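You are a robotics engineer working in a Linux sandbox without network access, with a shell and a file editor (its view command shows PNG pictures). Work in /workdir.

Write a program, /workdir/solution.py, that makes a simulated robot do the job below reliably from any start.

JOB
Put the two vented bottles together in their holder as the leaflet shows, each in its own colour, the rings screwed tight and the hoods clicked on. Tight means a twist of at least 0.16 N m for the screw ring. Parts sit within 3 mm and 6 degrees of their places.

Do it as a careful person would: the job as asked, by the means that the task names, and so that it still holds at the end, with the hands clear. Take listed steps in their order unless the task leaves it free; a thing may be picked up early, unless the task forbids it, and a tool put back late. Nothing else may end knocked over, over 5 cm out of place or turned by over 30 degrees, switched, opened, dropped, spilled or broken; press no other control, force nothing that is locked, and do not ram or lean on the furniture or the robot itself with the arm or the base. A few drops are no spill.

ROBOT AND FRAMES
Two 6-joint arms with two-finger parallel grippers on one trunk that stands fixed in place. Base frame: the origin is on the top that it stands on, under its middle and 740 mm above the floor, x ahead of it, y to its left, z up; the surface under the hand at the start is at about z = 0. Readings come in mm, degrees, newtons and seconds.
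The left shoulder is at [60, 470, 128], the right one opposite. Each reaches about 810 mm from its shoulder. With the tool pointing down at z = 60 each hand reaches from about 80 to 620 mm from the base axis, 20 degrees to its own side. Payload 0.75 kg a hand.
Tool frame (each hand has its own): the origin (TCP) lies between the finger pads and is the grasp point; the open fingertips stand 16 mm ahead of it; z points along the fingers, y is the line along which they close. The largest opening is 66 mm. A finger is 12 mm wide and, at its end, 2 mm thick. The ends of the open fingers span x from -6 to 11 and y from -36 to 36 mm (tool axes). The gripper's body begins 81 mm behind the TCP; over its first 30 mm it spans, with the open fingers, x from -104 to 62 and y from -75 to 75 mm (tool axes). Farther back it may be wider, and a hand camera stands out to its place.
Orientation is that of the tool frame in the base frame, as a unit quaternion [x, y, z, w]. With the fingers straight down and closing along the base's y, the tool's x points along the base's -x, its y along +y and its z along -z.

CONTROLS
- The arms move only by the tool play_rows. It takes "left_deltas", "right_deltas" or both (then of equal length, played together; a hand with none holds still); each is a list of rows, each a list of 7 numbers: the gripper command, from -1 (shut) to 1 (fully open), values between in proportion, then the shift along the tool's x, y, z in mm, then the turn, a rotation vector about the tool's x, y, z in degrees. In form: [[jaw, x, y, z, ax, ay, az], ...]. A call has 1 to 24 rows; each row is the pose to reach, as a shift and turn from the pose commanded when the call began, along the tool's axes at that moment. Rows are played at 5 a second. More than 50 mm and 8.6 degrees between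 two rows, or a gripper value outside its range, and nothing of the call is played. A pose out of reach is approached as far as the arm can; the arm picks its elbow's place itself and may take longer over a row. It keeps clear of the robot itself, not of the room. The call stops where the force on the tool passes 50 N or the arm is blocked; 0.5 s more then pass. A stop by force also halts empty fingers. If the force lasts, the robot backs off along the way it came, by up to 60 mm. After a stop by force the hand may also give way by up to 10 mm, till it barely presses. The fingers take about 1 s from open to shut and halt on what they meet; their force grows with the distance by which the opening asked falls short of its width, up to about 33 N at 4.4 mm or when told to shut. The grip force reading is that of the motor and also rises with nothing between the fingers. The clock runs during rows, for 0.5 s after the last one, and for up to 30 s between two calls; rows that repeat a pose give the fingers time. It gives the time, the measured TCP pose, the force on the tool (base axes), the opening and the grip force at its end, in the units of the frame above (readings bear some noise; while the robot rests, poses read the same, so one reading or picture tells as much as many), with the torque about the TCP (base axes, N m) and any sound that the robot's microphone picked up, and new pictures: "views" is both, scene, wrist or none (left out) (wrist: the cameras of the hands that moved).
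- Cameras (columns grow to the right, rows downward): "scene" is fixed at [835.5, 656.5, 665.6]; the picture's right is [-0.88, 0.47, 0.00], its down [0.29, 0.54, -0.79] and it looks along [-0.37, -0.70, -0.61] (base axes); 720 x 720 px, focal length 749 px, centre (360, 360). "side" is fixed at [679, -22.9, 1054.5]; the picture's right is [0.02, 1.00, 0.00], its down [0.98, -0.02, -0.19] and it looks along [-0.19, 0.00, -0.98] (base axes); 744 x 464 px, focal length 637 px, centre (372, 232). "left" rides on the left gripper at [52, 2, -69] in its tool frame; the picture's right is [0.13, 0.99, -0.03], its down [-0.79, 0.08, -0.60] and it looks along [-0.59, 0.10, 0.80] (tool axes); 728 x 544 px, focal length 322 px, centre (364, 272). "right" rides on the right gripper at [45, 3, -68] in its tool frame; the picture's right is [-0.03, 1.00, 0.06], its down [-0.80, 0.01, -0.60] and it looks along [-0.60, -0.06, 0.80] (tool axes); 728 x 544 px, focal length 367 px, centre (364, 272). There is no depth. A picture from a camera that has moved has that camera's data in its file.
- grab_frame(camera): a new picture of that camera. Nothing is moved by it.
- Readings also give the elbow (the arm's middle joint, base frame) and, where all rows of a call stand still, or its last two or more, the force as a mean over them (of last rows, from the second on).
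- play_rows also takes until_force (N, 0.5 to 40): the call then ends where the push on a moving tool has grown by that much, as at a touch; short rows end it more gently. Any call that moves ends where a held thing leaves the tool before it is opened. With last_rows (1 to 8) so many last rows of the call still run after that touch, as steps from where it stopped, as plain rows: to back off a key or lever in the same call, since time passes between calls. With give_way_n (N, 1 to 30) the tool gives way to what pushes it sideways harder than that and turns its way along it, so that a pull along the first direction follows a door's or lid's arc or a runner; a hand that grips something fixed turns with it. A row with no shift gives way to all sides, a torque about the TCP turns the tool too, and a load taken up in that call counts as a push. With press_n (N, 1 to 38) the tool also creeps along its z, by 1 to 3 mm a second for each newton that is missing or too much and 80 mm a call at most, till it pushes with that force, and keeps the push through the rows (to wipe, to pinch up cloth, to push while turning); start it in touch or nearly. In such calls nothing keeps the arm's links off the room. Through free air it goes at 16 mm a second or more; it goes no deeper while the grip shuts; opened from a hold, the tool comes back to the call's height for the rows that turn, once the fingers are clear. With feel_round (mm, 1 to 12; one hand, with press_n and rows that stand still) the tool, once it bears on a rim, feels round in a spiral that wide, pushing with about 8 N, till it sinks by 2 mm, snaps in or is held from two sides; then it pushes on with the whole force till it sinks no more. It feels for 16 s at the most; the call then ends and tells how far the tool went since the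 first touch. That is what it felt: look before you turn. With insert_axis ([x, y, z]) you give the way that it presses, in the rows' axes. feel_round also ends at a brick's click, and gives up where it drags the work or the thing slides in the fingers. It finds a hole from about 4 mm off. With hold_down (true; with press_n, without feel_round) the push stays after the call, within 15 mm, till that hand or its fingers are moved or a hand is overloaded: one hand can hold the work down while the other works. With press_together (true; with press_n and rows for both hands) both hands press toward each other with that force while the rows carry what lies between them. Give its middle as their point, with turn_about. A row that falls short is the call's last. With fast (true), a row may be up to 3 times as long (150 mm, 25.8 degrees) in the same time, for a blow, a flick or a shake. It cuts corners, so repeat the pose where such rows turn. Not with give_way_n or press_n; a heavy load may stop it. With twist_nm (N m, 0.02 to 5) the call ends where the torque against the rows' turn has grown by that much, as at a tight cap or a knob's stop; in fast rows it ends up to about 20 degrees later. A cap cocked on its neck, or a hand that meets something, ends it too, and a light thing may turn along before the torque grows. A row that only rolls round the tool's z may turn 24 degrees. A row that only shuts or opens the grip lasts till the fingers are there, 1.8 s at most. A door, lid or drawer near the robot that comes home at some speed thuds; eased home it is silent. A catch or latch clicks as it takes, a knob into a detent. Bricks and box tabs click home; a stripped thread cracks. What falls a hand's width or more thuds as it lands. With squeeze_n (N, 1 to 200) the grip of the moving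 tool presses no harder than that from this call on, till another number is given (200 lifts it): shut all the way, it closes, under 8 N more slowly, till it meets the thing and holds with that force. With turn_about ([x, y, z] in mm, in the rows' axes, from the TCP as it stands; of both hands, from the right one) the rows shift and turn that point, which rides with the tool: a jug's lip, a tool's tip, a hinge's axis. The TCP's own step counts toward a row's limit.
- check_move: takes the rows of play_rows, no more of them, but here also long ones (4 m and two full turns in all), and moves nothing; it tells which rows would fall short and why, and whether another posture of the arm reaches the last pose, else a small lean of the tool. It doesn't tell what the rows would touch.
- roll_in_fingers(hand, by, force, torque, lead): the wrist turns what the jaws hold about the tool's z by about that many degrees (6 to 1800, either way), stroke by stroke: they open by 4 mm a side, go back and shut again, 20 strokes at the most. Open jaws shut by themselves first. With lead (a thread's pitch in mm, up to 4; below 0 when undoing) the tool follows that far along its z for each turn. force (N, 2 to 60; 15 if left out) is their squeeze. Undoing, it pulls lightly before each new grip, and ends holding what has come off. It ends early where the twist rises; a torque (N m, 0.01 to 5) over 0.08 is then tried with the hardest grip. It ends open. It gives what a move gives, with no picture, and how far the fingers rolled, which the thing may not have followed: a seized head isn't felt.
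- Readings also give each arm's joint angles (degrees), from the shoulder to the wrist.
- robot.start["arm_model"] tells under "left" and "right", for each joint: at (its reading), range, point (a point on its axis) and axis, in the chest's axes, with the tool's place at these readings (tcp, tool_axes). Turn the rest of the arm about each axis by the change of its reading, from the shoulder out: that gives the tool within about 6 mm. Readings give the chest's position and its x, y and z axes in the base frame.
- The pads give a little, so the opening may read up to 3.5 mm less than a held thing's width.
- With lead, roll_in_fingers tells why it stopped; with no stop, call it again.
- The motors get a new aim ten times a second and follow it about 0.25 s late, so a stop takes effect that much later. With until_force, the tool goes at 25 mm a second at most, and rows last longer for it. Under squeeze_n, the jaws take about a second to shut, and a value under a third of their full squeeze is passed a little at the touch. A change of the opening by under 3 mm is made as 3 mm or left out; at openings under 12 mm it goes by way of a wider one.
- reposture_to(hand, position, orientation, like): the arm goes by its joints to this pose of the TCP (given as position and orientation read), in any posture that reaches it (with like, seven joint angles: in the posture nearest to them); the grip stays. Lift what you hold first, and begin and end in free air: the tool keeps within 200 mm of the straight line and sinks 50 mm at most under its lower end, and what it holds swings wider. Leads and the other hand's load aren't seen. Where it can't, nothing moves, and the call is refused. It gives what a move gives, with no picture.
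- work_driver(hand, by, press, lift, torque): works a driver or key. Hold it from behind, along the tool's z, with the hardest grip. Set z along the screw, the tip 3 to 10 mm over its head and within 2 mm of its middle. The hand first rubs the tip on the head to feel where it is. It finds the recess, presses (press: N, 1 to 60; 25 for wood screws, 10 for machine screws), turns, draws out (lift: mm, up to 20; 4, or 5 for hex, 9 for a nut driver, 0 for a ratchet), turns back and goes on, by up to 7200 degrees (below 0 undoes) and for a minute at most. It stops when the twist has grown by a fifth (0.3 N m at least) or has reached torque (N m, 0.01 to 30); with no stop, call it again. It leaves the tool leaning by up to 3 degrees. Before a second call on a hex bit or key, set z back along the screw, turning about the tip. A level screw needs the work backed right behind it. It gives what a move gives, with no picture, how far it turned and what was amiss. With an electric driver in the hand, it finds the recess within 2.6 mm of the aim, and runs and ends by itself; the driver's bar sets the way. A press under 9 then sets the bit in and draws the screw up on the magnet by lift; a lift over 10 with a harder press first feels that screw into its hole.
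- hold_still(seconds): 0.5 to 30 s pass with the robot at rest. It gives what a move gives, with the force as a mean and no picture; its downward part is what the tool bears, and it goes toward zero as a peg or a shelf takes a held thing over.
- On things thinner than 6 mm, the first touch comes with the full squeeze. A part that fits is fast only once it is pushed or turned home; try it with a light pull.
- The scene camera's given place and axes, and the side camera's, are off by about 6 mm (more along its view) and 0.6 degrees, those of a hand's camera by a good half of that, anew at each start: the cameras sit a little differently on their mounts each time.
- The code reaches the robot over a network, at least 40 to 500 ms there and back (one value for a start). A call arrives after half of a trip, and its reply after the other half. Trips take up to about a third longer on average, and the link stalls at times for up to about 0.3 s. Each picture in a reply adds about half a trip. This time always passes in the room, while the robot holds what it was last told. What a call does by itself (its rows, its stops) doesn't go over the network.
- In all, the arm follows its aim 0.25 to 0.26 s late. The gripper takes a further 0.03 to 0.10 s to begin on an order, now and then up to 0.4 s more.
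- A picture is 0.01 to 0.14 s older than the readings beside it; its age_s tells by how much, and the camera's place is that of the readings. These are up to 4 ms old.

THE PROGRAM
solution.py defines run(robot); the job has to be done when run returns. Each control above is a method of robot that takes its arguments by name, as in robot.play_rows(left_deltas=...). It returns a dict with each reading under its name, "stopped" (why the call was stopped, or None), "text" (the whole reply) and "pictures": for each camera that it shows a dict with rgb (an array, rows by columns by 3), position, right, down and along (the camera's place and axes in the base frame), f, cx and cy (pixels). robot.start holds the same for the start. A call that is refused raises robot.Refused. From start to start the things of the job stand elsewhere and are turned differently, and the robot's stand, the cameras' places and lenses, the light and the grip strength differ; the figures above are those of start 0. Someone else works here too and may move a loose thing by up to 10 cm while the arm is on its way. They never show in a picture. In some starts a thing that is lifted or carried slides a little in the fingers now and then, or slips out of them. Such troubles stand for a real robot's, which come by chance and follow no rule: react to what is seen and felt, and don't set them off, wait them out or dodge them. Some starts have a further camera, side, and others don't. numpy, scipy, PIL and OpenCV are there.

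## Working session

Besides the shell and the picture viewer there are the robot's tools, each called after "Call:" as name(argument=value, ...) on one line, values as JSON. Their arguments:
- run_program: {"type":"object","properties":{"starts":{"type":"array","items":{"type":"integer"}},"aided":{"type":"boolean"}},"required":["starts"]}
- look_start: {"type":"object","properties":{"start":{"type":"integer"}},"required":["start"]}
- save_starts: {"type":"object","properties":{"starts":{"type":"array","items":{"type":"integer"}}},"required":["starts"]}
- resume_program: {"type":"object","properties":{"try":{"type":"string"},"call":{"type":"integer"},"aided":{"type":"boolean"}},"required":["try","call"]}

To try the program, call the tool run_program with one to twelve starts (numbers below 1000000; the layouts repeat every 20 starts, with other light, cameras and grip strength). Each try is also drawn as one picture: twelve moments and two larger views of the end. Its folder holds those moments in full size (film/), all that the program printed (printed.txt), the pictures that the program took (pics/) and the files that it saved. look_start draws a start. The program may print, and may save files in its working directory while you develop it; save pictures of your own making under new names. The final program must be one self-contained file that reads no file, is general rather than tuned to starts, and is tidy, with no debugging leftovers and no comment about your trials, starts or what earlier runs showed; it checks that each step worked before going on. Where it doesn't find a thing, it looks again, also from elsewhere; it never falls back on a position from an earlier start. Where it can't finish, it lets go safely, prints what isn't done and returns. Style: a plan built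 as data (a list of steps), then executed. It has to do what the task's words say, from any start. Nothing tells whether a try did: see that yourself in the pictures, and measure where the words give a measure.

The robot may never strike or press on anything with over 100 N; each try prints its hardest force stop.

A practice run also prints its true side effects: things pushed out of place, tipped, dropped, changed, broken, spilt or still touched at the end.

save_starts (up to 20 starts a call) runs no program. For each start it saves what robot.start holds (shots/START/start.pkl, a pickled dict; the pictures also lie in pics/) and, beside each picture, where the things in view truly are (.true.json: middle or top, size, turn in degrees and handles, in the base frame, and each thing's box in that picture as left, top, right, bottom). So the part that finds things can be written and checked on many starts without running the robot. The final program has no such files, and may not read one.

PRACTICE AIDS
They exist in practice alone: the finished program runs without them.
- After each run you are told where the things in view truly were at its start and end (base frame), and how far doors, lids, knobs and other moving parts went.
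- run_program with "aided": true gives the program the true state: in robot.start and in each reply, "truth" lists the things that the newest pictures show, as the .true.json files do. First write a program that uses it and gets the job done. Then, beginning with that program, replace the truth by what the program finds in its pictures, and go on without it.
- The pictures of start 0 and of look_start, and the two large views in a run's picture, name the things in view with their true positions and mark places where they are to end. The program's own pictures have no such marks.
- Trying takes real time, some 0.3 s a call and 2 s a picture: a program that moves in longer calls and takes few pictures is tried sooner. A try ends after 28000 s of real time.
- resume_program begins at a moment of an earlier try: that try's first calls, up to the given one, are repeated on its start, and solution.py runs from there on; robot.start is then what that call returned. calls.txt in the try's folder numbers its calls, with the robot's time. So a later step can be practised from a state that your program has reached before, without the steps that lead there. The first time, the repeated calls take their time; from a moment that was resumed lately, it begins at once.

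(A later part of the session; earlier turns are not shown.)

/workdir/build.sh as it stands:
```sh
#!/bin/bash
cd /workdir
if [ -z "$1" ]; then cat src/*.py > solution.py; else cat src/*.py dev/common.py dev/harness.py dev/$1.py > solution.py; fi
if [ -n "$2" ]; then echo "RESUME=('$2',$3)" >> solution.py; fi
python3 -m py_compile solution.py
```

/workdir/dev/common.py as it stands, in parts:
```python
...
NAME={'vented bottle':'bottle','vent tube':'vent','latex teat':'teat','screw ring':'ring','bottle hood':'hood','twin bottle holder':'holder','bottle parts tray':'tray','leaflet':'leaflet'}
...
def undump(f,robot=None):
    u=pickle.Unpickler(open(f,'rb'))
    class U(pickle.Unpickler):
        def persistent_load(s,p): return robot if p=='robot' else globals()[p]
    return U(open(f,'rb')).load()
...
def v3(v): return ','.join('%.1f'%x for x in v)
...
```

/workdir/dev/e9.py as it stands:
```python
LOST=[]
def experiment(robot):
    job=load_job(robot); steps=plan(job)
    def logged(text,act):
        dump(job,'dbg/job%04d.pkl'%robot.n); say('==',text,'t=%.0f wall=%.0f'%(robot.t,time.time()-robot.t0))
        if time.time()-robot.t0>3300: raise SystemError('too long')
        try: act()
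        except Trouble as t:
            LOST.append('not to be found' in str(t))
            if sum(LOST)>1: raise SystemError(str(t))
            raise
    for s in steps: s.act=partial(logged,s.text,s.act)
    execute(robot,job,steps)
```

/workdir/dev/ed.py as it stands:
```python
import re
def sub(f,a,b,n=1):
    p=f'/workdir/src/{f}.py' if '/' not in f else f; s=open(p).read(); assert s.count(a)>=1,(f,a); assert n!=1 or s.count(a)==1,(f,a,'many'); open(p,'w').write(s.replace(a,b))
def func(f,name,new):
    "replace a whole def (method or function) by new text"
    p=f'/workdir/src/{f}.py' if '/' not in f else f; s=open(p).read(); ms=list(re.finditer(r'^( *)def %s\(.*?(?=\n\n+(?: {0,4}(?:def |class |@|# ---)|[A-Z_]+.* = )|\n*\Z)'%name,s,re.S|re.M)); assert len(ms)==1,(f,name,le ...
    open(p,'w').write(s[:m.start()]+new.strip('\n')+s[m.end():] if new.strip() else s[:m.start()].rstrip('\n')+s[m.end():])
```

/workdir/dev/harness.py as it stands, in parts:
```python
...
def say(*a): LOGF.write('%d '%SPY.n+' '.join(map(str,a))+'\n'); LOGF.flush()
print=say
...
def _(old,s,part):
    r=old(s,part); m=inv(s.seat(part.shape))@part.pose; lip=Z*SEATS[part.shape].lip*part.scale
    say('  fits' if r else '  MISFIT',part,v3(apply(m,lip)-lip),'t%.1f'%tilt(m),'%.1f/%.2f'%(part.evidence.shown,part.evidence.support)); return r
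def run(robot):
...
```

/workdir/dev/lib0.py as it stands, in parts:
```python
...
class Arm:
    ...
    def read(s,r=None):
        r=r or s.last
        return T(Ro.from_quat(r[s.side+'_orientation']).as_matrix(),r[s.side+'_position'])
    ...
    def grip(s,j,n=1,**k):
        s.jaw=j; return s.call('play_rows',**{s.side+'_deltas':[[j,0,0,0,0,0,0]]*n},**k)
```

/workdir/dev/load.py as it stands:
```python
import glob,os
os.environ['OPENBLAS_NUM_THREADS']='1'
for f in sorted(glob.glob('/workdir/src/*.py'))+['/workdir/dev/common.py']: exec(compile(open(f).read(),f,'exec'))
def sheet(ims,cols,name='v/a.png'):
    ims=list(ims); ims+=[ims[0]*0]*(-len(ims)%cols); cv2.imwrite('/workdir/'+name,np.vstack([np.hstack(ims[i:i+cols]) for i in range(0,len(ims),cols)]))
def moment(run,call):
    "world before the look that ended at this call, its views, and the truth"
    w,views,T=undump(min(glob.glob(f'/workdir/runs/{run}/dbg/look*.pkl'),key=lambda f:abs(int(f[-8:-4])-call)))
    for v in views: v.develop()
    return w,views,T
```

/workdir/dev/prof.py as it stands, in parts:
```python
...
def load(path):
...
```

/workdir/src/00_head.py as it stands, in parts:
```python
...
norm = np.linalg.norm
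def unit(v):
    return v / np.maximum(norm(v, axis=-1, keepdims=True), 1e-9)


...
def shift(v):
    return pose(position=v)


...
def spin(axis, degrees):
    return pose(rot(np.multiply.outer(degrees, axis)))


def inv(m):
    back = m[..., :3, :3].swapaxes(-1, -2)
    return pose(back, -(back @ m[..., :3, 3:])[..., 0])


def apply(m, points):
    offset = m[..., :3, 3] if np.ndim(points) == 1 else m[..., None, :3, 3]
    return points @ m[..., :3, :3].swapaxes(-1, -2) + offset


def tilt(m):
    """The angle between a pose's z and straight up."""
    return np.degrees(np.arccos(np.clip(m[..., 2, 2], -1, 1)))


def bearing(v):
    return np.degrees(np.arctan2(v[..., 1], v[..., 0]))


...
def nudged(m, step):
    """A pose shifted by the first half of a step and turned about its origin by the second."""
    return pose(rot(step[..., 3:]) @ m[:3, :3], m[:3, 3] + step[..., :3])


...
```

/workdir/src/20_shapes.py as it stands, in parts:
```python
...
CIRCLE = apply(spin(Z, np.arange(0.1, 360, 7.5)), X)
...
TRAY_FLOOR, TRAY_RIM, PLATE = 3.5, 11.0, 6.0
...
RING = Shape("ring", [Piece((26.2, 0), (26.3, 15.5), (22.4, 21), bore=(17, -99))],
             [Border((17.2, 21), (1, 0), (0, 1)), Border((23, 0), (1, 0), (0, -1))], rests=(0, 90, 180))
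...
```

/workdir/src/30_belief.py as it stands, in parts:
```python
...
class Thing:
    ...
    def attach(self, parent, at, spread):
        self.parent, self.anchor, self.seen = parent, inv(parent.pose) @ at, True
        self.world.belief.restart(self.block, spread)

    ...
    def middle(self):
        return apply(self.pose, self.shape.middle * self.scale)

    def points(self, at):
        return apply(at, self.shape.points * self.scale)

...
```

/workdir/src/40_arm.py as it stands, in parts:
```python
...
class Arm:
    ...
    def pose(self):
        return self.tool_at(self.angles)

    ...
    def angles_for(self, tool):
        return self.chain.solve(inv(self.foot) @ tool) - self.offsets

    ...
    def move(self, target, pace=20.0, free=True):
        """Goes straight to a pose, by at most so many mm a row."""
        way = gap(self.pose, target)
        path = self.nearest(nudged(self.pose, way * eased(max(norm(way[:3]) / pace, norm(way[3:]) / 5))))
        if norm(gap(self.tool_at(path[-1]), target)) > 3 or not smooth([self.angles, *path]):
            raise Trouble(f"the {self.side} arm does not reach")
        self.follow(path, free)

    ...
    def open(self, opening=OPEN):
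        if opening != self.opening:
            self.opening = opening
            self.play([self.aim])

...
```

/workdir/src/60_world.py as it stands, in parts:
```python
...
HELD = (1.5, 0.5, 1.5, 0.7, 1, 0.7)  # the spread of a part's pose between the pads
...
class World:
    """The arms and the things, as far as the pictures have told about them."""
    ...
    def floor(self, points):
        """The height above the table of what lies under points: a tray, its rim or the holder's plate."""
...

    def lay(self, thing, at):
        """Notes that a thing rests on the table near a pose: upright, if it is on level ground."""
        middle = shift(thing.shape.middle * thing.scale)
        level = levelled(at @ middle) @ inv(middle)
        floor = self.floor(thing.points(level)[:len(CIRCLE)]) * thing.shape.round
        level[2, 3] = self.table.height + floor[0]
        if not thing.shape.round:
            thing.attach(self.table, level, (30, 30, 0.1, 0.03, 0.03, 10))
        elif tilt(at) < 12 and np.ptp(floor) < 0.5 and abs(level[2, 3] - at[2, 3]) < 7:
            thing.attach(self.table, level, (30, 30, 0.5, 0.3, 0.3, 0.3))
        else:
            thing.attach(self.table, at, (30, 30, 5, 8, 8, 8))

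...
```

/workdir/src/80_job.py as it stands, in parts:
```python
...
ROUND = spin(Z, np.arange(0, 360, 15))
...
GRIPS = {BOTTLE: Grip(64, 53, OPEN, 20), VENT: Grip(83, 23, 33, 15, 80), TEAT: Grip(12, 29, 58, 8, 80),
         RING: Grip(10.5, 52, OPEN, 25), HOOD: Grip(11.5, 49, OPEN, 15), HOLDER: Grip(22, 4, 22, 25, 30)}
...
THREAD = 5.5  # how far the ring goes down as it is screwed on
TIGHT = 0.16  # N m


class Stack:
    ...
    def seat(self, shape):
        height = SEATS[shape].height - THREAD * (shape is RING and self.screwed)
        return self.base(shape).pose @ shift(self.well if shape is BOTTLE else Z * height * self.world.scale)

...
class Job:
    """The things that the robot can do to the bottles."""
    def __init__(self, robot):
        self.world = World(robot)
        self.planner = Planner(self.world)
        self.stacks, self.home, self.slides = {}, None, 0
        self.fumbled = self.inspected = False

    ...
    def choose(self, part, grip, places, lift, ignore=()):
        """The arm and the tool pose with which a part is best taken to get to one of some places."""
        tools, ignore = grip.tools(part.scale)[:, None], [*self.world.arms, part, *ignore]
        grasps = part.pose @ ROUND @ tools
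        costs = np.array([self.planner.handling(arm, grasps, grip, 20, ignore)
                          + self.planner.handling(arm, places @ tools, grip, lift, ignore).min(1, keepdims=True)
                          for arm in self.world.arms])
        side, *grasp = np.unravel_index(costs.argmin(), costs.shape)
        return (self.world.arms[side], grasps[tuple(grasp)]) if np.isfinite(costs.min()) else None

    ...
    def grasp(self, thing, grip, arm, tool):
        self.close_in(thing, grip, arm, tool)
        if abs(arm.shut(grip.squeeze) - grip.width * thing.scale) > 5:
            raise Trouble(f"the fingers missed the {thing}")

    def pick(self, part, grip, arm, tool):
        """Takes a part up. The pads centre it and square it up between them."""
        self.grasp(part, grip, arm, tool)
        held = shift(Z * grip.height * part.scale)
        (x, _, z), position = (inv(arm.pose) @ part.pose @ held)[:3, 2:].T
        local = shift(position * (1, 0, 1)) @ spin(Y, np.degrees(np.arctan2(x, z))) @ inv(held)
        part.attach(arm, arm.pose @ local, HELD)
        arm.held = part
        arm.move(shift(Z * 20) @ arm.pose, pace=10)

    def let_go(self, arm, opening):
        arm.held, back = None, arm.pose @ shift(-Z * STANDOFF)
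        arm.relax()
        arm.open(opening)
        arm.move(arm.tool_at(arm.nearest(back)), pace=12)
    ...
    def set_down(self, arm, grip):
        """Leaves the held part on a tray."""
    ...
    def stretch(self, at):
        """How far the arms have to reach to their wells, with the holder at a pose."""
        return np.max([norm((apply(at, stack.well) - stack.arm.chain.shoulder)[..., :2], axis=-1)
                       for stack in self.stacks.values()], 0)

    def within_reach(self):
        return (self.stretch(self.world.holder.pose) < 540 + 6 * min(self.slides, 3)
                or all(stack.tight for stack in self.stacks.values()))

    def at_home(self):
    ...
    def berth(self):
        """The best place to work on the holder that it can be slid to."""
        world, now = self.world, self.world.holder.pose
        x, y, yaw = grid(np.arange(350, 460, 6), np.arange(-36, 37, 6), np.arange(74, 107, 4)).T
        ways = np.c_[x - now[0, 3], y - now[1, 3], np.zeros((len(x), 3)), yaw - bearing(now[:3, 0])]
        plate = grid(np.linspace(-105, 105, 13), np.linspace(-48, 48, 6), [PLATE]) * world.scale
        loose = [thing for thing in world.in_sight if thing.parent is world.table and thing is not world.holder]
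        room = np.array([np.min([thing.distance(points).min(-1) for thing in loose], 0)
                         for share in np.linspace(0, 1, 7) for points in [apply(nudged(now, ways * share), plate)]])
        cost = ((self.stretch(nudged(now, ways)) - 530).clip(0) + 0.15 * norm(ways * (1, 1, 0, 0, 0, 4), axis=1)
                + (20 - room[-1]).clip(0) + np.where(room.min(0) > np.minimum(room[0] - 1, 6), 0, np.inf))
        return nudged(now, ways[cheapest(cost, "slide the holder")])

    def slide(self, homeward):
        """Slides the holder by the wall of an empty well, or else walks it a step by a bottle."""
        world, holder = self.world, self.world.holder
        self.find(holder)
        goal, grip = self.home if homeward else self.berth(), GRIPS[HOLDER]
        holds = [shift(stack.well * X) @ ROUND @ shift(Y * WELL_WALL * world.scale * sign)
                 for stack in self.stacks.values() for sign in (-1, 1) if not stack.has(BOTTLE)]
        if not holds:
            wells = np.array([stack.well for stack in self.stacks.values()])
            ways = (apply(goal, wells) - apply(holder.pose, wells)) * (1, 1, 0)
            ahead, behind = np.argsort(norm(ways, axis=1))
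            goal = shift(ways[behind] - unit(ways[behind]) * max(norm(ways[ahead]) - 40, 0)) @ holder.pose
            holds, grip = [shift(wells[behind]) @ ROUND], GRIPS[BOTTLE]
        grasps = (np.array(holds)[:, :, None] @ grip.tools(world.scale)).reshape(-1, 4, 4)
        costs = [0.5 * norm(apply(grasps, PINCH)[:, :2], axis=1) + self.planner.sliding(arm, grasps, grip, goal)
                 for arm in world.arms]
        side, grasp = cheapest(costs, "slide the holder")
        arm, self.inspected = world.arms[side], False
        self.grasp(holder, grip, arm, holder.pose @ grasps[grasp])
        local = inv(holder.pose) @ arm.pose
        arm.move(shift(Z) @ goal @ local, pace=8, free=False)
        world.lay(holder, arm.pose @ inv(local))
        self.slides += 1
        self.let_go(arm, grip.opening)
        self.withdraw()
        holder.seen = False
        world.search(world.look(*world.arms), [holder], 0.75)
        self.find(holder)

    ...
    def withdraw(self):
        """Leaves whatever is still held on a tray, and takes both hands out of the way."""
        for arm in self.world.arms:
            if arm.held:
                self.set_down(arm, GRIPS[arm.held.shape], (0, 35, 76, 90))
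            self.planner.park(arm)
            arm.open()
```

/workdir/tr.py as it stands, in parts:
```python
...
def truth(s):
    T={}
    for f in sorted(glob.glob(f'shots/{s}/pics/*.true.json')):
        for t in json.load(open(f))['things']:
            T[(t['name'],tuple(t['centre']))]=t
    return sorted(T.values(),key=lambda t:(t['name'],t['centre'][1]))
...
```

```bash
cd /workdir && python3 - <<'E'
import sys; sys.path.insert(0,'dev')
from ed import *
sub('80_job',"self.set_down(arm, GRIPS[arm.held.shape], (0, 35, 76, 90))","self.set_down(arm, GRIPS[arm.held.shape])")
sub('dev/harness.py',"    say('  fits' if r else '  MISFIT',part,v3(apply(m,lip)-lip),'t%.1f'%tilt(m),'%.1f/%.2f'%(part.evidence.shown,part.evidence.support)); return r","    if norm(m[:3,3])<40: say('  fits' if r else '  MISFIT',part,v3(apply(m,lip)-lip),'t%.1f'%tilt(m),'%.1f/%.2f'%(part.evidence.shown,part.evidence.support))\n    return r")
E
grep -v 'trial' runs/020_start25/my.txt | cut -c1-190 | sed -n 8,70p
```

```text
48   look r tra 0.8/0.85 [5.7,2.0,7.5 t0/0]
48   look l tea 8.5/0.98 [5.7,1.8,3.3 t0/0] tra 6.1/0.79 [5.1,3.2,4.6 t0/0] rin 8.7/0.96 [5.5,2.3,2.4 t0/0] bot 7.0/0.93 [5.4,1.4,3.2 t0/0] hoo 5.8/0.90 [4.6,1.3,3.2 t0/0] ven 7.1/0.79 [5.5,
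48 == bring the holder within reach t=121 wall=591
51   look r hol 0.8/1.00 [6.3,1.3,4.6 t0/0] rin 0.1/1.00 [5.4,2.3,2.3 t0/0] tra 0.4/0.90 [5.0,3.2,4.5 t0/0]
53   look r hol 0.8/1.00 [6.1,1.0,4.4 t0/0] tra 0.4/0.91 [5.0,3.2,4.3 t0/0] hoo 0.2/0.90 [4.6,1.2,2.8 t0/0]
58   settle 3 -0.8,-0.8,-1.0 -> -0.4,-0.4,-1.0,0.1,0.3
59   shut r 2.7 lean 10 [ 33 -33  45   3  70 -27]
67   look r ven 1.0/1.00 [6.1,1.8,2.0 t0/0] tea 1.0/1.00 [6.6,0.9,2.9 t0/0] tra 0.6/0.87 [6.5,1.2,4.2 t0/0]
67 == bring the holder within reach t=186 wall=658
69   look l hol 0.6/1.00 [4.8,1.3,4.6 t0/0] tra 0.1/0.30 [4.7,3.3,4.6 t0/0] tea 0.5/0.87 [6.3,1.2,3.3 t0/0]
71   look l hol 0.5/0.97 [4.4,1.5,4.6 t0/0] tea 0.5/0.84 [6.2,1.3,3.3 t0/0] rin 1.0/0.78 [5.5,1.3,2.4 t1/0]
73   settle 0 0.5,0.1,1.0 -> 0.5,0.1,1.0,0.2,-0.1
74   shut l 3.2 lean 10 [-50 -38  55  -3  65  -4]
81   look r ven 1.0/1.00 [5.9,2.0,2.6 t0/0] tea 1.0/1.00 [6.2,1.1,3.3 t0/0] tra 0.6/0.86 [6.2,1.3,4.7 t0/0]
81 == bring the holder within reach t=213 wall=690
83   look l hol 0.6/1.00 [4.9,1.5,4.8 t0/0] tra 0.1/0.30 [4.5,3.3,4.8 t0/0] tea 0.3/0.82 [6.2,1.2,3.4 t0/0]
85   look l hol 0.5/0.95 [4.9,1.5,4.7 t0/0] tea 0.2/0.68 [6.2,1.2,3.3 t0/0] rin 1.0/0.80 [5.4,1.2,2.4 t1/0]
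88   settle 1 1.0,-1.2,3.0 -> 0.1,-0.5,-0.0,-0.2,-0.2
89   shut l 3.2 lean 10 [-50 -38  55  -3  64  -7]
96   look r ven 1.0/1.00 [5.9,2.0,2.7 t0/0] tea 1.0/1.00 [6.2,1.1,3.4 t0/0] tra 0.6/0.88 [6.1,1.3,4.8 t0/0]
96 == bring the holder within reach t=241 wall=722
98   look l hol 0.6/0.99 [5.7,1.4,4.8 t0/0] tra 0.1/0.30 [4.4,3.3,4.8 t0/0] tea 0.5/0.91 [6.2,1.2,3.4 t0/0]
100   look l hol 0.5/0.95 [5.6,1.6,4.8 t0/0] tea 0.4/0.87 [6.2,1.2,3.4 t0/0] rin 1.0/0.82 [5.5,1.2,2.6 t1/0]
102   settle 0 -0.7,-0.1,-0.4 -> -0.7,-0.1,-0.4,-0.1,-0.2
103   shut l 3.4 lean 10 [-50 -38  56  -3  64  -6]
110   look r ven 1.0/1.00 [5.9,2.0,2.8 t0/0] tea 1.0/1.00 [6.2,1.2,3.4 t0/0] tra 0.6/0.88 [6.1,1.3,4.9 t0/0]
110 == bring the holder within reach t=268 wall=752
112   look l hol 0.6/1.00 [5.0,1.7,4.9 t0/0] tra 0.1/0.30 [4.3,3.3,4.9 t0/0] rin 1.0/0.78 [5.4,1.1,2.6 t1/0]
114   look l hol 0.5/0.95 [4.8,1.7,4.9 t0/0] tra 0.1/0.30 [4.3,3.4,4.9 t0/0] rin 1.0/0.82 [5.5,1.2,2.6 t1/0]
117   settle 1 -1.2,1.4,-2.0 -> 0.7,0.0,-0.7,0.2,-0.2
118   shut l 3.2 lean 10 [-50 -38  55  -2  65  -9]
125   look r ven 1.0/1.00 [5.9,2.0,2.9 t0/0] tea 1.0/1.00 [6.2,1.1,3.5 t0/0] tra 0.6/0.90 [6.1,1.2,5.0 t0/0]
125 == bring the holder within reach t=296 wall=788
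127   look l hol 0.6/1.00 [5.4,1.7,5.0 t0/0] tra 0.1/0.30 [4.3,3.3,4.9 t0/0] tea 0.3/0.85 [6.2,1.2,3.5 t0/0]
129   look l hol 0.5/0.97 [5.4,1.7,5.0 t0/0] tea 0.2/0.95 [6.2,1.2,3.5 t0/0] rin 1.0/0.81 [5.4,1.2,2.7 t1/0]
133   settle 2 -0.3,-1.2,0.6 -> 0.0,0.1,0.2,0.1,-0.1
134   shut l 3.2 lean 10 [-50 -38  55  -3  64  -8]
141   look r ven 1.0/1.00 [5.9,1.9,3.0 t0/0] tea 1.0/1.00 [6.2,1.1,3.5 t0/0] tra 0.6/0.89 [6.1,1.1,5.1 t0/0]
141 == bring the holder within reach t=325 wall=820
143   look l hol 0.6/1.00 [4.7,0.8,5.1 t0/0] tra 0.1/0.30 [4.2,3.3,5.0 t0/0] tea 0.3/0.80 [6.2,1.1,3.6 t0/0]
145   look l hol 0.5/0.96 [4.7,0.9,5.0 t0/0] tea 0.3/0.89 [6.2,1.2,3.5 t0/0] rin 1.0/0.78 [5.4,1.1,2.7 t1/0]
151   settle 4 -0.9,-0.1,-0.4 -> -0.6,-0.4,-0.4,-0.1,0.0
152   shut l 3.4 lean 10 [-50 -38  55  -2  64  -7]
159   look r ven 1.0/1.00 [5.9,2.0,3.0 t0/0] tea 1.0/1.00 [6.2,1.1,3.6 t0/0] tra 0.6/0.89 [6.1,1.1,5.2 t0/0]
159 == bring the holder within reach t=356 wall=857
161   look l hol 0.6/1.00 [5.2,1.9,5.1 t0/0] tra 0.1/0.30 [4.2,3.3,5.0 t0/0] tea 0.5/0.91 [6.2,1.2,3.6 t0/0]
163   look l hol 0.5/0.96 [5.3,1.9,5.1 t0/0] tea 0.4/0.90 [6.2,1.2,3.5 t0/0] rin 1.0/0.77 [5.4,1.1,2.8 t1/0]
165   settle 0 0.2,0.1,0.1 -> 0.2,0.1,0.1,0.0,-0.1
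166   shut l 3.2 lean 10 [-50 -38  56  -3  64  -6]
173   look r ven 1.0/1.00 [5.9,2.0,3.1 t0/0] tea 1.0/1.00 [6.1,1.2,3.6 t0/0] tra 0.6/0.89 [6.1,1.0,5.2 t0/0]
173 Not done: bring the holder within reach; fit the right bottle; fit the left bottle; fit the right vent; fit the left vent; fit the right teat; fit the left teat; fit the right ring; scre
173 END t=383 wall=887 cpu=154 mem=386
```

```bash
cd /workdir && cat dev/common.py && python3 - <<'E'
exec(open('dev/load.py').read())
for n in (48,67,159):
    job=undump('/workdir/runs/020_start25/dbg/job%04d.pkl'%n)
    w=job.world; h=w.holder.pose
    print(h[:3,3].round(), bearing(h[:3,0]).round(), job.stretch(h), w.left.chain.shoulder,w.right.chain.shoulder, w.scale)
    b=job.berth(); print(b[:3,3].round(), bearing(b[:3,0]).round(), job.stretch(b))
print([ (str(t),t.middle.round()) for t in w.things])
E
```

```text
import time,pickle,os,re,traceback,warnings,glob,sys
warnings.simplefilter('ignore',DeprecationWarning)
np.set_printoptions(precision=1,suppress=True,linewidth=220,floatmode='fixed')
NAME={'vented bottle':'bottle','vent tube':'vent','latex teat':'teat','screw ring':'ring','bottle hood':'hood','twin bottle holder':'holder','bottle parts tray':'tray','leaflet':'leaflet'}
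class Pk(pickle.Pickler):
    def persistent_id(s,o):
        if type(o).__name__=='Spy': return 'robot'
        if isinstance(o,type) and globals().get(o.__name__) is o: return o.__name__
        if isinstance(o,Shape): return o.name.upper()
def dump(o,f):
    with open(f,'wb') as h: Pk(h).dump(o)
def undump(f,robot=None):
    u=pickle.Unpickler(open(f,'rb'))
    class U(pickle.Unpickler):
        def persistent_load(s,p): return robot if p=='robot' else globals()[p]
    return U(open(f,'rb')).load()
def overlay(w,v,k=1,things=None):
    v.aim(); im=cv2.resize(np.ascontiguousarray(v.rgb.clip(0,255).astype(np.uint8)[...,::-1]),None,fx=k,fy=k,interpolation=cv2.INTER_CUBIC if k>1 else cv2.INTER_AREA)
    S=[s for t in w.in_sight for s in v.silhouettes(t,t.pose)]; free=v.free()
    cs,_=cv2.findContours(cv2.resize(free.astype(np.uint8),None,fx=k,fy=k),cv2.RETR_LIST,cv2.CHAIN_APPROX_SIMPLE); cv2.drawContours(im,cs,-1,(255,0,255),1)
    for o in [o for t in things or w.in_sight for o,_ in v.outlines(t,t.pose,S).values()]+[v.fingertips()]:
        if len(o.points)<2: continue
        m,q=v.measure(o,3)
        for p,a,b in zip(v.project(o.points)[0],m,q):
            if v.shows(p,free) or o.tint=="dark": cv2.circle(im,((p+.5)*k-.5).round().astype(int).tolist(),0 if k<.7 else 1,(0,255,0) if abs(a)<1.5 and b>.5 else (0,0,255),-1)
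    return im
def v3(v): return ','.join('%.1f'%x for x in v)
def true_of(T,x):
    c=[t for t in T if NAME.get(t['name'])==x.shape.name]
    return min(c,key=lambda t:norm(t['centre']-x.middle)) if c else None
[536.0 -79.0   3.0] 72.0 700.0025366156382 [ 60.0 469.9 127.9] [  60.0 -470.1  127.9] 0.9483339604604265
[434.0   0.0   3.0] 90.0 559.4382368524945
[435.0  -1.0   2.0] 87.0 563.0811570891765 [ 60.0 469.9 127.9] [  60.0 -470.1  127.9] 0.9483590980335913
[434.0   0.0   2.0] 90.0 559.4354279129878
[431.0  -1.0   3.0] 88.0 559.3840290367116 [ 60.0 469.9 127.9] [  60.0 -470.1  127.9] 0.9474836226755432
[434.0   0.0   3.0] 90.0 559.4724072421362
[('tray', array([528.0, 250.0,  26.0])), ('tray', array([ 509.0, -360.0,   26.0])), ('holder', array([431.0,  -1.0,  18.0])), ('leaflet', array([270.0, -13.0, 134.0])), ('teal bottle', array([ 439.0, -450.0,   53.0])), ('blue vent', array([ 459.0, -374.0,   46.0])), ('latex teat', array([ 474.0, -275.0,   25.0])), ('teal ring', array([563.0, 215.0,  15.0])), ('teal hood', array([582.0, 280.0,  24.0])), ('orange bottle', array([519.0, 328.0,  53.0])), ('blue vent', array([441.0, 253.0,  17.0])), ('latex teat', array([482.0, 170.0,  25.0])), ('orange ring', array([ 552.0, -307.0,   15.0])), ('orange hood', array([ 540.0, -420.0,   24.0]))]
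```

```bash
cd /workdir && python3 - <<'E'
import sys; sys.path.insert(0,'dev')
from ed import *
sub('80_job',"self.stacks, self.home, self.slides = {}, None, 0","self.stacks, self.home, self.reach = {}, None, REACH")
func('80_job','within_reach','''
    def within_reach(self):
        return self.stretch(self.world.holder.pose) < self.reach or all(stack.tight for stack in self.stacks.values())
''')
sub('80_job',"        self.slides += 1\n","        self.reach = self.reach if homeward else max(self.reach, self.stretch(goal)) + 6\n")
sub('80_job',"TIGHT = 0.16  # N m\n","TIGHT = 0.16  # N m\nREACH = 540  # how far from its shoulder an arm works at ease with the fingers straight down\n")
sub('80_job',"(self.stretch(nudged(now, ways)) - 530).clip(0)","(self.stretch(nudged(now, ways)) - REACH + 10).clip(0)")
sub('80_job',"(20 - room[-1]).clip(0)","(14 - room[-1]).clip(0)")
E
grep -n 'left ring' runs/020_start31/my.txt | head; grep -v 'trial' runs/020_start31/my.txt | awk '/== fit the left ring/{f=1} f' | head -30 | cut -c1-190
```

```text
180:355 == fit the left ring t=564 wall=1278
355 == fit the left ring t=564 wall=1278
355   MISFIT orange ring 218.6,-123.2,-92.0 t0.9 0.8/0.87
360   look l rin 1.0/0.92 [0.3,4.5,1.6 t1/0] tra 0.2/0.79 [0.8,4.0,2.7 t0/0] hoo 0.6/0.85 [-0.9,3.5,2.0 t2/0]
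362   look l rin 1.0/0.93 [0.4,4.8,1.6 t1/0] tra 0.1/0.91 [0.8,4.0,2.7 t0/0] hoo 0.3/0.85 [-0.9,3.5,2.0 t2/0]
367   settle 4 -0.7,0.7,-1.5 -> -0.4,-0.1,-1.7,-0.2,0.1
368   shut l 49.2 lean 2 [-23 -44  67  -1  66  11]
370   look l rin 0.8/0.76 [0.6,5.0,1.2 t1/4] hoo 0.2/0.88 [-0.9,3.5,2.0 t2/0]
374   look l rin 1.4/0.36 [1.7,3.8,0.0 t1/32] tea 1.3/0.16 [1.5,63.8,-1.2 t0/22] bot 0.5/0.03 [0.7,37.0,-6.3 t1/22]
377   settle 3 2.9,1.8,-1.8 -> 0.2,0.1,-1.8,-0.2,0.4
380   look l rin 1.1/0.41 [1.9,3.4,0.3 t1/29] tea 1.2/0.21 [1.7,43.8,-1.3 t0/22] bot 1.0/0.01 [0.8,16.7,-6.4 t1/22]
380 Trouble: the holder has moved
382 == bring the holder within reach t=606 wall=1350
386   look r tea 1.0/0.06 [2.6,42.9,-1.2 t0/22] bot 1.0/0.00 [1.7,15.8,-6.3 t1/22] rin 0.4/0.95 [1.3,2.8,1.5 t2/0]
388   look r tea 1.0/0.02 [-17.1,46.8,1.8 t0/26] bot 1.0/0.00 [-3.9,16.7,-5.3 t1/26] hol 0.5/0.79 [2.1,3.3,3.0 t0/0]
391   settle 2 2.1,0.8,-4.0 -> 0.1,-0.0,-1.1,0.0,-1.1
392   shut r 0.0 lean 51 [ 72 -33  52 -58  65 -91]
392 Trouble: the fingers missed the holder
395 == bring the holder within reach t=634 wall=1421
399   look r tea 1.0/0.12 [0.5,115.6,0.8 t0/0] bot 1.0/0.00 [1.8,115.5,0.7 t1/0] hol 0.4/0.90 [1.0,5.0,3.0 t0/0]
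401   look r tea 1.0/0.11 [0.5,113.7,0.8 t0/0] bot 1.0/0.01 [1.8,113.6,0.7 t1/0] hol 0.3/1.00 [1.2,3.2,3.0 t0/0]
404   settle 2 0.1,-1.6,-3.1 -> 0.4,-0.0,1.0,0.4,-0.0
405   shut r 0.0 lean 20 [ 53 -33  39  10  69 -45]
405 Trouble: the fingers missed the holder
408 == bring the holder within reach t=658 wall=1471
411   look r rin 1.0/0.76 [0.6,-0.5,1.5 t2/0] bot 1.0/0.96 [0.7,0.1,1.3 t1/0] tea 0.9/0.09 [-0.3,110.7,0.8 t0/0]
413   look r rin 1.0/0.65 [0.3,-1.1,1.5 t1/0] bot 1.0/0.97 [0.4,-0.5,1.4 t1/0] hol 0.5/1.00 [0.1,-0.7,3.0 t0/0]
416   settle 2 0.4,0.9,-1.2 -> -0.0,0.7,-1.1,-0.1,0.3
417   shut r 49.2 lean 10 [ 50 -48  64  -1  65 -17]
421 Traceback (most recent call last):
  File "solution.py", line 1956, in run
```

```bash
cd /workdir && grep -n "REACH\|self.reach" src/80_job.py; ls runs/020_start31/dbg | grep 'look03[67]' ; python3 - <<'E'
import cv2,numpy as np,glob
fs=[f'/workdir/runs/020_start31/dbg/look{n:04d}.jpg' for n in (360,362,370)]
ims=[cv2.imread(f)[:, :728] for f in fs]
f2=sorted(glob.glob('/workdir/runs/020_start31/dbg/look0374.jpg'))[0]
ims.append(cv2.imread(f2)[:, :728])
cv2.imwrite('/workdir/v/a.png',np.vstack([np.hstack(ims[:2]),np.hstack(ims[2:])]))
E
```

```text
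41:REACH = 540  # how far from its shoulder an arm works at ease with the fingers straight down
85:        self.stacks, self.home, self.reach = {}, None, REACH
375:        return self.stretch(self.world.holder.pose) < self.reach or all(stack.tight for stack in self.stacks.values())
390:        cost = ((self.stretch(nudged(now, ways)) - REACH + 10).clip(0) + 0.15 * norm(ways * (1, 1, 0, 0, 0, 4), axis=1)
416:        self.reach = self.reach if homeward else max(self.reach, self.stretch(goal)) + 6
look0360.jpg
look0360.pkl
look0362.jpg
look0362.pkl
look0370.jpg
look0370.pkl
look0374.jpg
look0374.pkl
```

View /workdir/v/a.png

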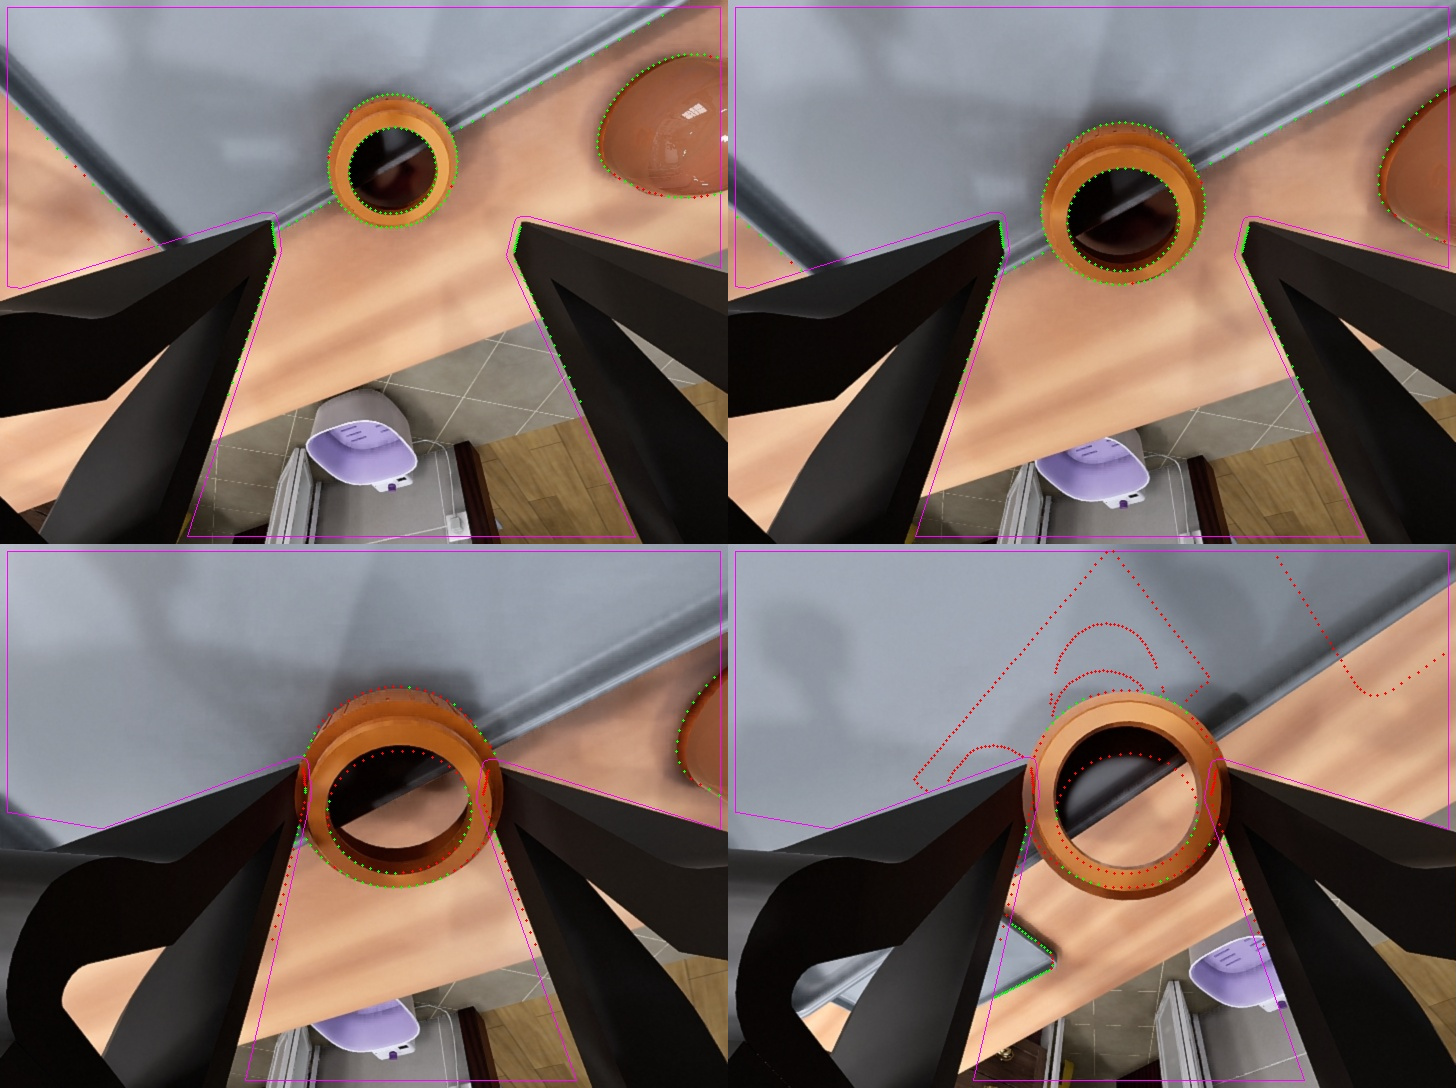

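```bash
cd /workdir && cat tr.py | head -20; ls -d runs/*_start11 ; python3 - <<'E'
exec(open('dev/load.py').read())
import json
def truth(s):
    T={}
    for f in glob.glob(f'shots/{s}/pics/*.true.json'):
        d=json.load(open(f)); d=d if isinstance(d,list) else d.get('things',d)
        for t in d: T[(t['name'],tuple(t['centre']))]=t
    return list(T.values())
for s in range(40):
    T=truth(s); trays=[t for t in T if NAME.get(t['name'])=='tray']
    out=[]
    for t in T:
        n=NAME.get(t['name'])
        if n in('ring','hood','teat','bottle','vent'):
            tr=min(trays,key=lambda a:norm(np.subtract(a['centre'],t['centre'])))
            sc=max(tr['size'])/280
            loc=apply(inv(shift(tr['centre'])@spin(Z,tr['turn'] if 'turn' in tr else tr['yaw'])),np.array(t['centre'],float))
            edge=max(abs(loc[0])-140*sc,abs(loc[1])-100*sc)
            r={'ring':26.3,'hood':25.4,'teat':21,'bottle':27,'vent':21}[n]*sc
            if edge>-r-3 and edge<r+2 and n!='vent': out.append('%s edge %.0f foot %.1f tilt %s'%(n,edge,t['centre'][2]-t['size'][2]/2-(tr['centre'][2]-tr['size'][2]/2),t['tilt']))
    print(s,out) if out else None
print(T[0].keys())
E
```

```text
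import json,glob,pickle
def truth(s):
    T={}
    for f in sorted(glob.glob(f'shots/{s}/pics/*.true.json')):
        for t in json.load(open(f))['things']:
            T[(t['name'],tuple(t['centre']))]=t
    return sorted(T.values(),key=lambda t:(t['name'],t['centre'][1]))
def start(s): return pickle.load(open(f'shots/{s}/start.pkl','rb'))
runs/011_start11
11 ['ring edge -2 foot 4.5 tilt 0']
31 ['ring edge -2 foot 4.5 tilt 0']
dict_keys(['name', 'centre', 'size', 'yaw', 'tilt', 'foot_top_z', 'box'])
```

```bash
cd /workdir
python3 - <<'E'
import sys; sys.path.insert(0,'dev')
from ed import *
sub('60_world','''    def lay(self, thing, at):''','''    def astride(self, part):
        """The direction into the tray on whose rim a part is wedged upright; zero if it isn't."""
        foot = part.points(part.pose)[:len(CIRCLE)]
        inside, outside = (foot[np.isclose(self.floor(foot), height * self.scale)] for height in (TRAY_FLOOR, 0))
        if min(len(inside), len(outside)) < 4 or foot[:, 2].mean() > self.table.height + TRAY_RIM - 3:
            return np.zeros(3)
        return unit((inside.mean(0) - outside.mean(0)) * (1, 1, 0))

    def lay(self, thing, at):''')
sub('80_job','''                          for arm in self.world.arms])
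        side, *grasp''','''                          for arm in self.world.arms]) + 200 * abs(grasps[..., :3, 0] @ self.world.astride(part))
        side, *grasp''')
func('80_job','pick','''
    def pick(self, part, grip, arm, tool):
        """Takes a part up, prying it off a tray's rim if need be. The pads centre it and square it up."""
        self.grasp(part, grip, arm, tool)
        held, inward = shift(Z * grip.height * part.scale), self.world.astride(part)
        (x, _, z), position = (inv(arm.pose) @ part.pose @ held)[:3, 2:].T
        local = shift(position * (1, 0, 1)) @ spin(Y, np.degrees(np.arctan2(x, z))) @ inv(held)
        part.attach(arm, arm.pose @ local, HELD)
        arm.held = part
        if inward.any():
            edge = shift(part.pose[:3, 3] + inward * part.shape.radius * part.scale)
            arm.move(edge @ spin(np.cross(Z, inward), 22) @ inv(edge) @ arm.pose, free=False)
        arm.move(shift(Z * 20) @ arm.pose, pace=10)
''')
E
python3 - <<'E'
exec(open('dev/load.py').read())
job=undump('/workdir/runs/020_start31/dbg/job0355.pkl'); w=job.world
for p in w.parts: print(p, w.astride(p), (p.pose[2,3]-w.table.height).round(1))
st=job.stacks['left']; part=st.parts[RING]
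arm,tool=job.choose(part,GRIPS[RING],st.seat(RING)@ROUND,57,st.seated); print(arm.side,tool,arm.angles_for(tool))
inward=w.astride(part); edge = shift(part.pose[:3, 3] + inward * part.shape.radius * part.scale)
print(arm.angles_for(edge @ spin(np.cross(Z, inward), 22) @ inv(edge) @tool))
E
cat >> dev/e9.py <<'E'
Job.reach=570
E
./build.sh e9 020_start31 355
```

```text
teal bottle [0.0 0.0 0.0] 7.6
blue vent [0.0 0.0 0.0] 33.7
latex teat [0.0 0.0 0.0] 104.7
teal ring [0.0 0.0 0.0] 94.3
teal hood [0.0 0.0 0.0] 2.2
orange bottle [0.0 0.0 0.0] 7.0
blue vent [0.0 0.0 0.0] 33.1
latex teat [0.0 0.0 0.0] 104.3
orange ring [-1.0 -0.0 -0.0] 3.1
orange hood [0.0 0.0 0.0] -0.5
left [[ -0.0   1.0   0.0 521.0]
 [  1.0   0.0  -0.0 275.0]
 [ -0.0   0.0  -1.0  25.7]
 [  0.0   0.0   0.0   1.0]] [-23.2 -44.0  66.9  -0.2  65.7  70.5]
[-27.7 -56.2  89.8  16.6  36.4  54.7]
```

Call:
resume_program(try="020_start31", call=355, aided=true)

```text
start 31: the program ran to its end; ended at 2030 s after 468 calls; force stops 0; side effects: vb tray orange was pushed out of place; picture: runs/021_start31/film.png
truly, at the start (base frame, mm): twin bottle holder middle [411.0, 8.0, 15.0], turned 91.0 degrees; vented bottle middle [424.0, -376.0, 51.0], turned -77.0 degrees; vent tube middle [402.0, -308.0, 44.0], turned -35.0 degrees; latex teat middle [429.0, -238.0, 22.0], turned -125.0 degrees; vented bottle middle [401.0, 363.0, 51.0], turned -20.0 degrees; vent tube middle [462.0, 291.0, 16.0], turned -74.0 degrees; latex teat middle [385.0, 211.0, 22.0], turned 91.0 degrees; screw ring middle [504.0, -248.0, 13.0], turned -25.0 degrees; bottle hood middle [516.0, -328.0, 22.0], turned 111.0 degrees; screw ring middle [521.0, 276.0, 14.0], turned 1.0 degrees; bottle hood middle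 [564.0, 379.0, 19.0], turned -91.0 degrees; leaflet middle [189.0, -50.0, 132.0], turned 89.0 degrees; bottle parts tray middle [427.0, 293.0, 23.0], turned 91.0 degrees; bottle parts tray middle [465.0, -300.0, 23.0], turned 85.0 degrees
truly, at the end (base frame, mm): twin bottle holder middle [396.0, -39.0, 15.0], turned 91.0 degrees; vented bottle middle [400.0, -100.0, 59.0], turned 142.0 degrees; vent tube middle [402.0, -103.0, 78.0], turned -130.0 degrees; latex teat middle [407.0, -110.0, 127.0], turned 138.0 degrees; vented bottle middle [631.0, 13.0, 25.0], turned -170.0 degrees; vent tube middle [632.0, -16.0, 13.0], turned -155.0 degrees; latex teat middle [581.0, -106.0, 11.0], turned 73.0 degrees; screw ring middle [405.0, -107.0, 108.0], turned -102.0 degrees; bottle hood middle [515.0, -329.0, 22.0], turned 111.0 degrees; screw ring middle [447.0, 72.0, 43.0], turned 8.0 degrees; bottle hood middle [564.0, 379.0, 19.0], turned -91.0 degrees; bottle parts tray middle [464.0, -300.0, 23.0], turned 85.0 degrees; bottle parts tray middle [350.0, 78.0, 47.0], turned 98.0 degrees
```

```bash
cd /workdir && grep -v trial runs/021_start31/my.txt | head -24 | cut -c1-170; cat dev/pics.py; python3 - <<'E'
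import pickle
R=pickle.load(open('/workdir/runs/021_start31/replies.pkl','rb'))
for n,name,r,T in R[:20]:
    if name!='grab_frame': print(n,r['left_position'],r['left_wrist_force'],r['left_ft_torque'],r['left_width'],r['left_joint angles'])
E
```

```text
355 == fit the left ring t=0 wall=0
360   look l rin 1.0/0.90 [0.5,2.7,1.6 t1/0] tra 0.2/0.80 [0.9,3.9,2.7 t0/0] hol 0.5/0.99 [0.9,0.4,3.0 t0/0]
362   look l rin 1.0/0.89 [0.5,2.9,1.6 t1/0] tra 0.2/0.84 [0.9,3.9,2.7 t0/0] hol 0.3/0.99 [0.9,0.4,3.0 t0/0]
365   settle 2 -3.6,2.2,-3.2 -> 0.3,-0.6,1.4,-0.5,-0.5
366   shut l 49.6 lean 1 [-23 -45  67   0  66  71]
369   look l rin 0.9/0.44 [-0.3,5.3,-0.9 t21/6] tra 0.2/0.61 [11.0,0.9,-7.3 t0/6]
370    # play_rows ['stopped in row 16 (left hand): the held thing left the tool; the commanded pose is now the measured one'] stopped in row 16 (left hand): the held thi
370 Trouble: the left arm stopped: stopped in row 16 (left hand): the held thing left the tool; the commanded pose is now the measured one
374 == fit the left ring t=598 wall=40
377   look l LOST tra 0.7/0.05 [-4.0,59.9,-1.3 t0/2] hoo 0.8/0.93 [-0.8,3.4,2.0 t2/0]
380   look l tea 0.8/0.77 [1.2,1.0,0.7 t0/0] bot 1.0/0.98 [0.5,1.1,0.7 t1/0] hoo 1.0/0.79 [-0.8,3.4,2.0 t2/0]
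383   look l tea 1.0/0.90 [1.2,1.1,0.7 t0/0] bot 1.0/0.96 [0.5,1.2,0.7 t1/0] hol 0.2/0.66 [1.0,0.7,2.9 t0/0]
387   look l rin 1.0/0.90 [-0.7,4.3,3.6 t2/2] hoo 0.5/0.88 [-0.8,3.4,2.0 t2/0]
389   look l rin 1.0/0.90 [0.5,3.7,3.5 t2/2]
391   settle 1 0.3,-1.0,1.5 -> -0.0,0.1,1.3,0.0,-0.1
392   shut l 49.6 lean 12 [-27 -47  72   2  54 -11]
394   look l rin 0.9/0.78 [-0.6,4.0,2.4 t2/5]
398   look l rin 1.4/0.33 [-0.0,3.8,6.5 t1/42] tea 1.6/0.15 [-1.0,76.6,-1.3 t0/18] bot 1.5/0.03 [0.3,53.7,-5.3 t1/18]
402   settle 4 5.6,1.4,4.7 -> 2.3,0.9,2.2,0.1,0.8
405   look l rin 1.2/0.38 [-0.1,4.0,5.6 t2/31] tea 1.3/0.03 [-1.2,71.1,-1.3 t0/18] bot 1.6/0.05 [0.1,48.1,-5.3 t1/18]
409   settle 4 16.0,12.6,10.8 -> 5.4,5.3,-1.4,0.5,0.4
414   look l tea 0.8/0.18 [0.8,78.7,3.8 t1/29] rin 0.8/0.49 [0.3,2.8,2.9 t2/25] bot 1.6/0.04 [1.0,47.4,-5.3 t1/27]
414   fits orange ring -0.2,-0.5,3.4 t1.4 0.8/0.49
419   look l rin 2.0/0.42 [1.7,1.1,-2.4 t6/24] bot 1.6/0.03 [-0.5,45.6,-6.3 t1/25] rin 1.5/0.05 [0.5,32.0,1.8 t2/0]
"pics.py RUN cols scale call[l|r] ... : overlays -> v/a.png (suffix a/b = first/second half)"
import sys,cv2,numpy as np
run,cols,k=sys.argv[1],int(sys.argv[2]),float(sys.argv[3]); ims=[]
for c in sys.argv[4:]:
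    im=cv2.imread(f'/workdir/runs/{run}/dbg/look{int(c.rstrip("ab")):04d}.jpg')
    if im.shape[0]!=544: im=cv2.resize(im,None,fx=2,fy=2)
    parts=[im[:544,i:i+728] for i in range(0,im.shape[1],728)]
    for p in parts[:1] if c[-1]=='a' else parts[1:2] if c[-1]=='b' else parts:
        p=cv2.resize(p,None,fx=k,fy=k,interpolation=cv2.INTER_AREA); cv2.putText(p,c,(4,16),0,.55,(0,255,255),2); ims.append(p)
ims+=[ims[0]*0]*(-len(ims)%cols); cv2.imwrite('/workdir/v/a.png',np.vstack([np.hstack(ims[i:i+cols]) for i in range(0,len(ims),cols)]))
356 [396.6, 329.7, 249.3] [5.0, -2.5, 2.3] [0.03, -0.1, 0.09] 58.4 [22.6, 1.3, 0.0, 84.4, 0.1, 94.5, -62.2]
357 [396.6, 329.7, 249.3] [5.8, -2.6, 2.8] [-0.04, -0.06, 0.09] 58.4 [22.6, 1.3, 0.0, 84.4, 0.1, 94.5, -62.2]
358 [395.7, 329.6, 249.2] [3.8, -2.4, 1.1] [-0.02, -0.05, 0.04] 66.0 [22.6, 1.3, 0.0, 84.4, 0.1, 94.8, -62.2]
359 [521.2, 272.8, 87.9] [-8.3, 3.4, -0.8] [0.08, 0.04, 0.06] 66.0 [23.2, 30.5, 0.0, 72.8, 0.0, 75.1, -70.2]
361 [520.3, 273.0, 51.9] [1.1, -0.6, 1.9] [0.03, 0.05, 0.08] 66.0 [23.1, 32.6, 0.0, 76.4, 0.1, 69.6, -71.0]
363 [517.3, 275.2, 22.4] [-3.5, 1.6, 1.4] [-0.03, -0.01, -0.02] 66.0 [23.1, 34.7, 0.0, 78.6, -0.1, 66.2, -70.5]
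364 [522.3, 272.1, 27.0] [6.8, -3.9, -1.1] [0.07, 0.01, 0.02] 66.0 [23.1, 34.2, 0.0, 78.6, 0.1, 64.8, -70.5]
365 [521.0, 272.6, 27.0] [4.6, -1.0, 0.8] [0.01, 0.05, 0.05] 66.0 [23.1, 34.2, 0.0, 78.6, 0.2, 65.2, -71.2]
366 [519.2, 273.4, 27.0] [2.0, -1.2, 0.4] [-0.08, 0.13, -0.01] 49.6 [23.1, 34.2, 0.0, 78.6, 0.1, 65.7, -71.3]
367 [507.4, 273.0, 35.6] [6.3, -2.5, 1.1] [0.0, 0.7, 0.05] 49.2 [27.7, 21.9, 0.0, 101.4, -16.3, 37.0, -55.5]
368 [503.5, 275.2, 51.6] [-1.0, -0.3, -5.9] [-0.08, -0.15, 0.01] 48.0 [27.7, 20.0, 0.0, 100.6, -15.2, 40.6, -57.2]
370 [514.5, 205.9, 100.0] [0.7, -1.8, 0.8] [0.04, 0.03, 0.07] 12.0 [33.8, 26.3, 0.0, 79.2, -11.0, 60.6, -12.6]
371 [514.6, 205.7, 100.0] [1.1, -0.7, 0.7] [0.02, 0.03, 0.01] 0.0 [33.8, 26.3, 0.0, 79.2, -10.9, 60.5, -12.8]
372 [514.6, 205.7, 100.0] [1.2, 0.4, -0.2] [0.03, 0.05, 0.03] 18.0 [33.8, 26.3, 0.0, 79.2, -10.9, 60.5, -12.8]
373 [515.0, 205.3, 199.4] [-0.6, 0.4, -3.6] [-0.02, -0.08, 0.1] 18.0 [33.8, 24.2, 0.0, 63.4, -9.9, 78.4, -16.0]
374 [514.8, 205.1, 199.4] [1.6, -0.8, -0.5] [0.02, -0.01, 0.02] 18.0 [33.8, 24.2, 0.0, 63.4, -9.8, 78.4, -16.0]
375 [484.0, 207.3, 212.2] [8.1, -4.7, 2.9] [0.08, 0.04, -0.08] 18.0 [33.9, 17.8, 0.0, 70.4, -5.5, 77.2, 45.6]
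```

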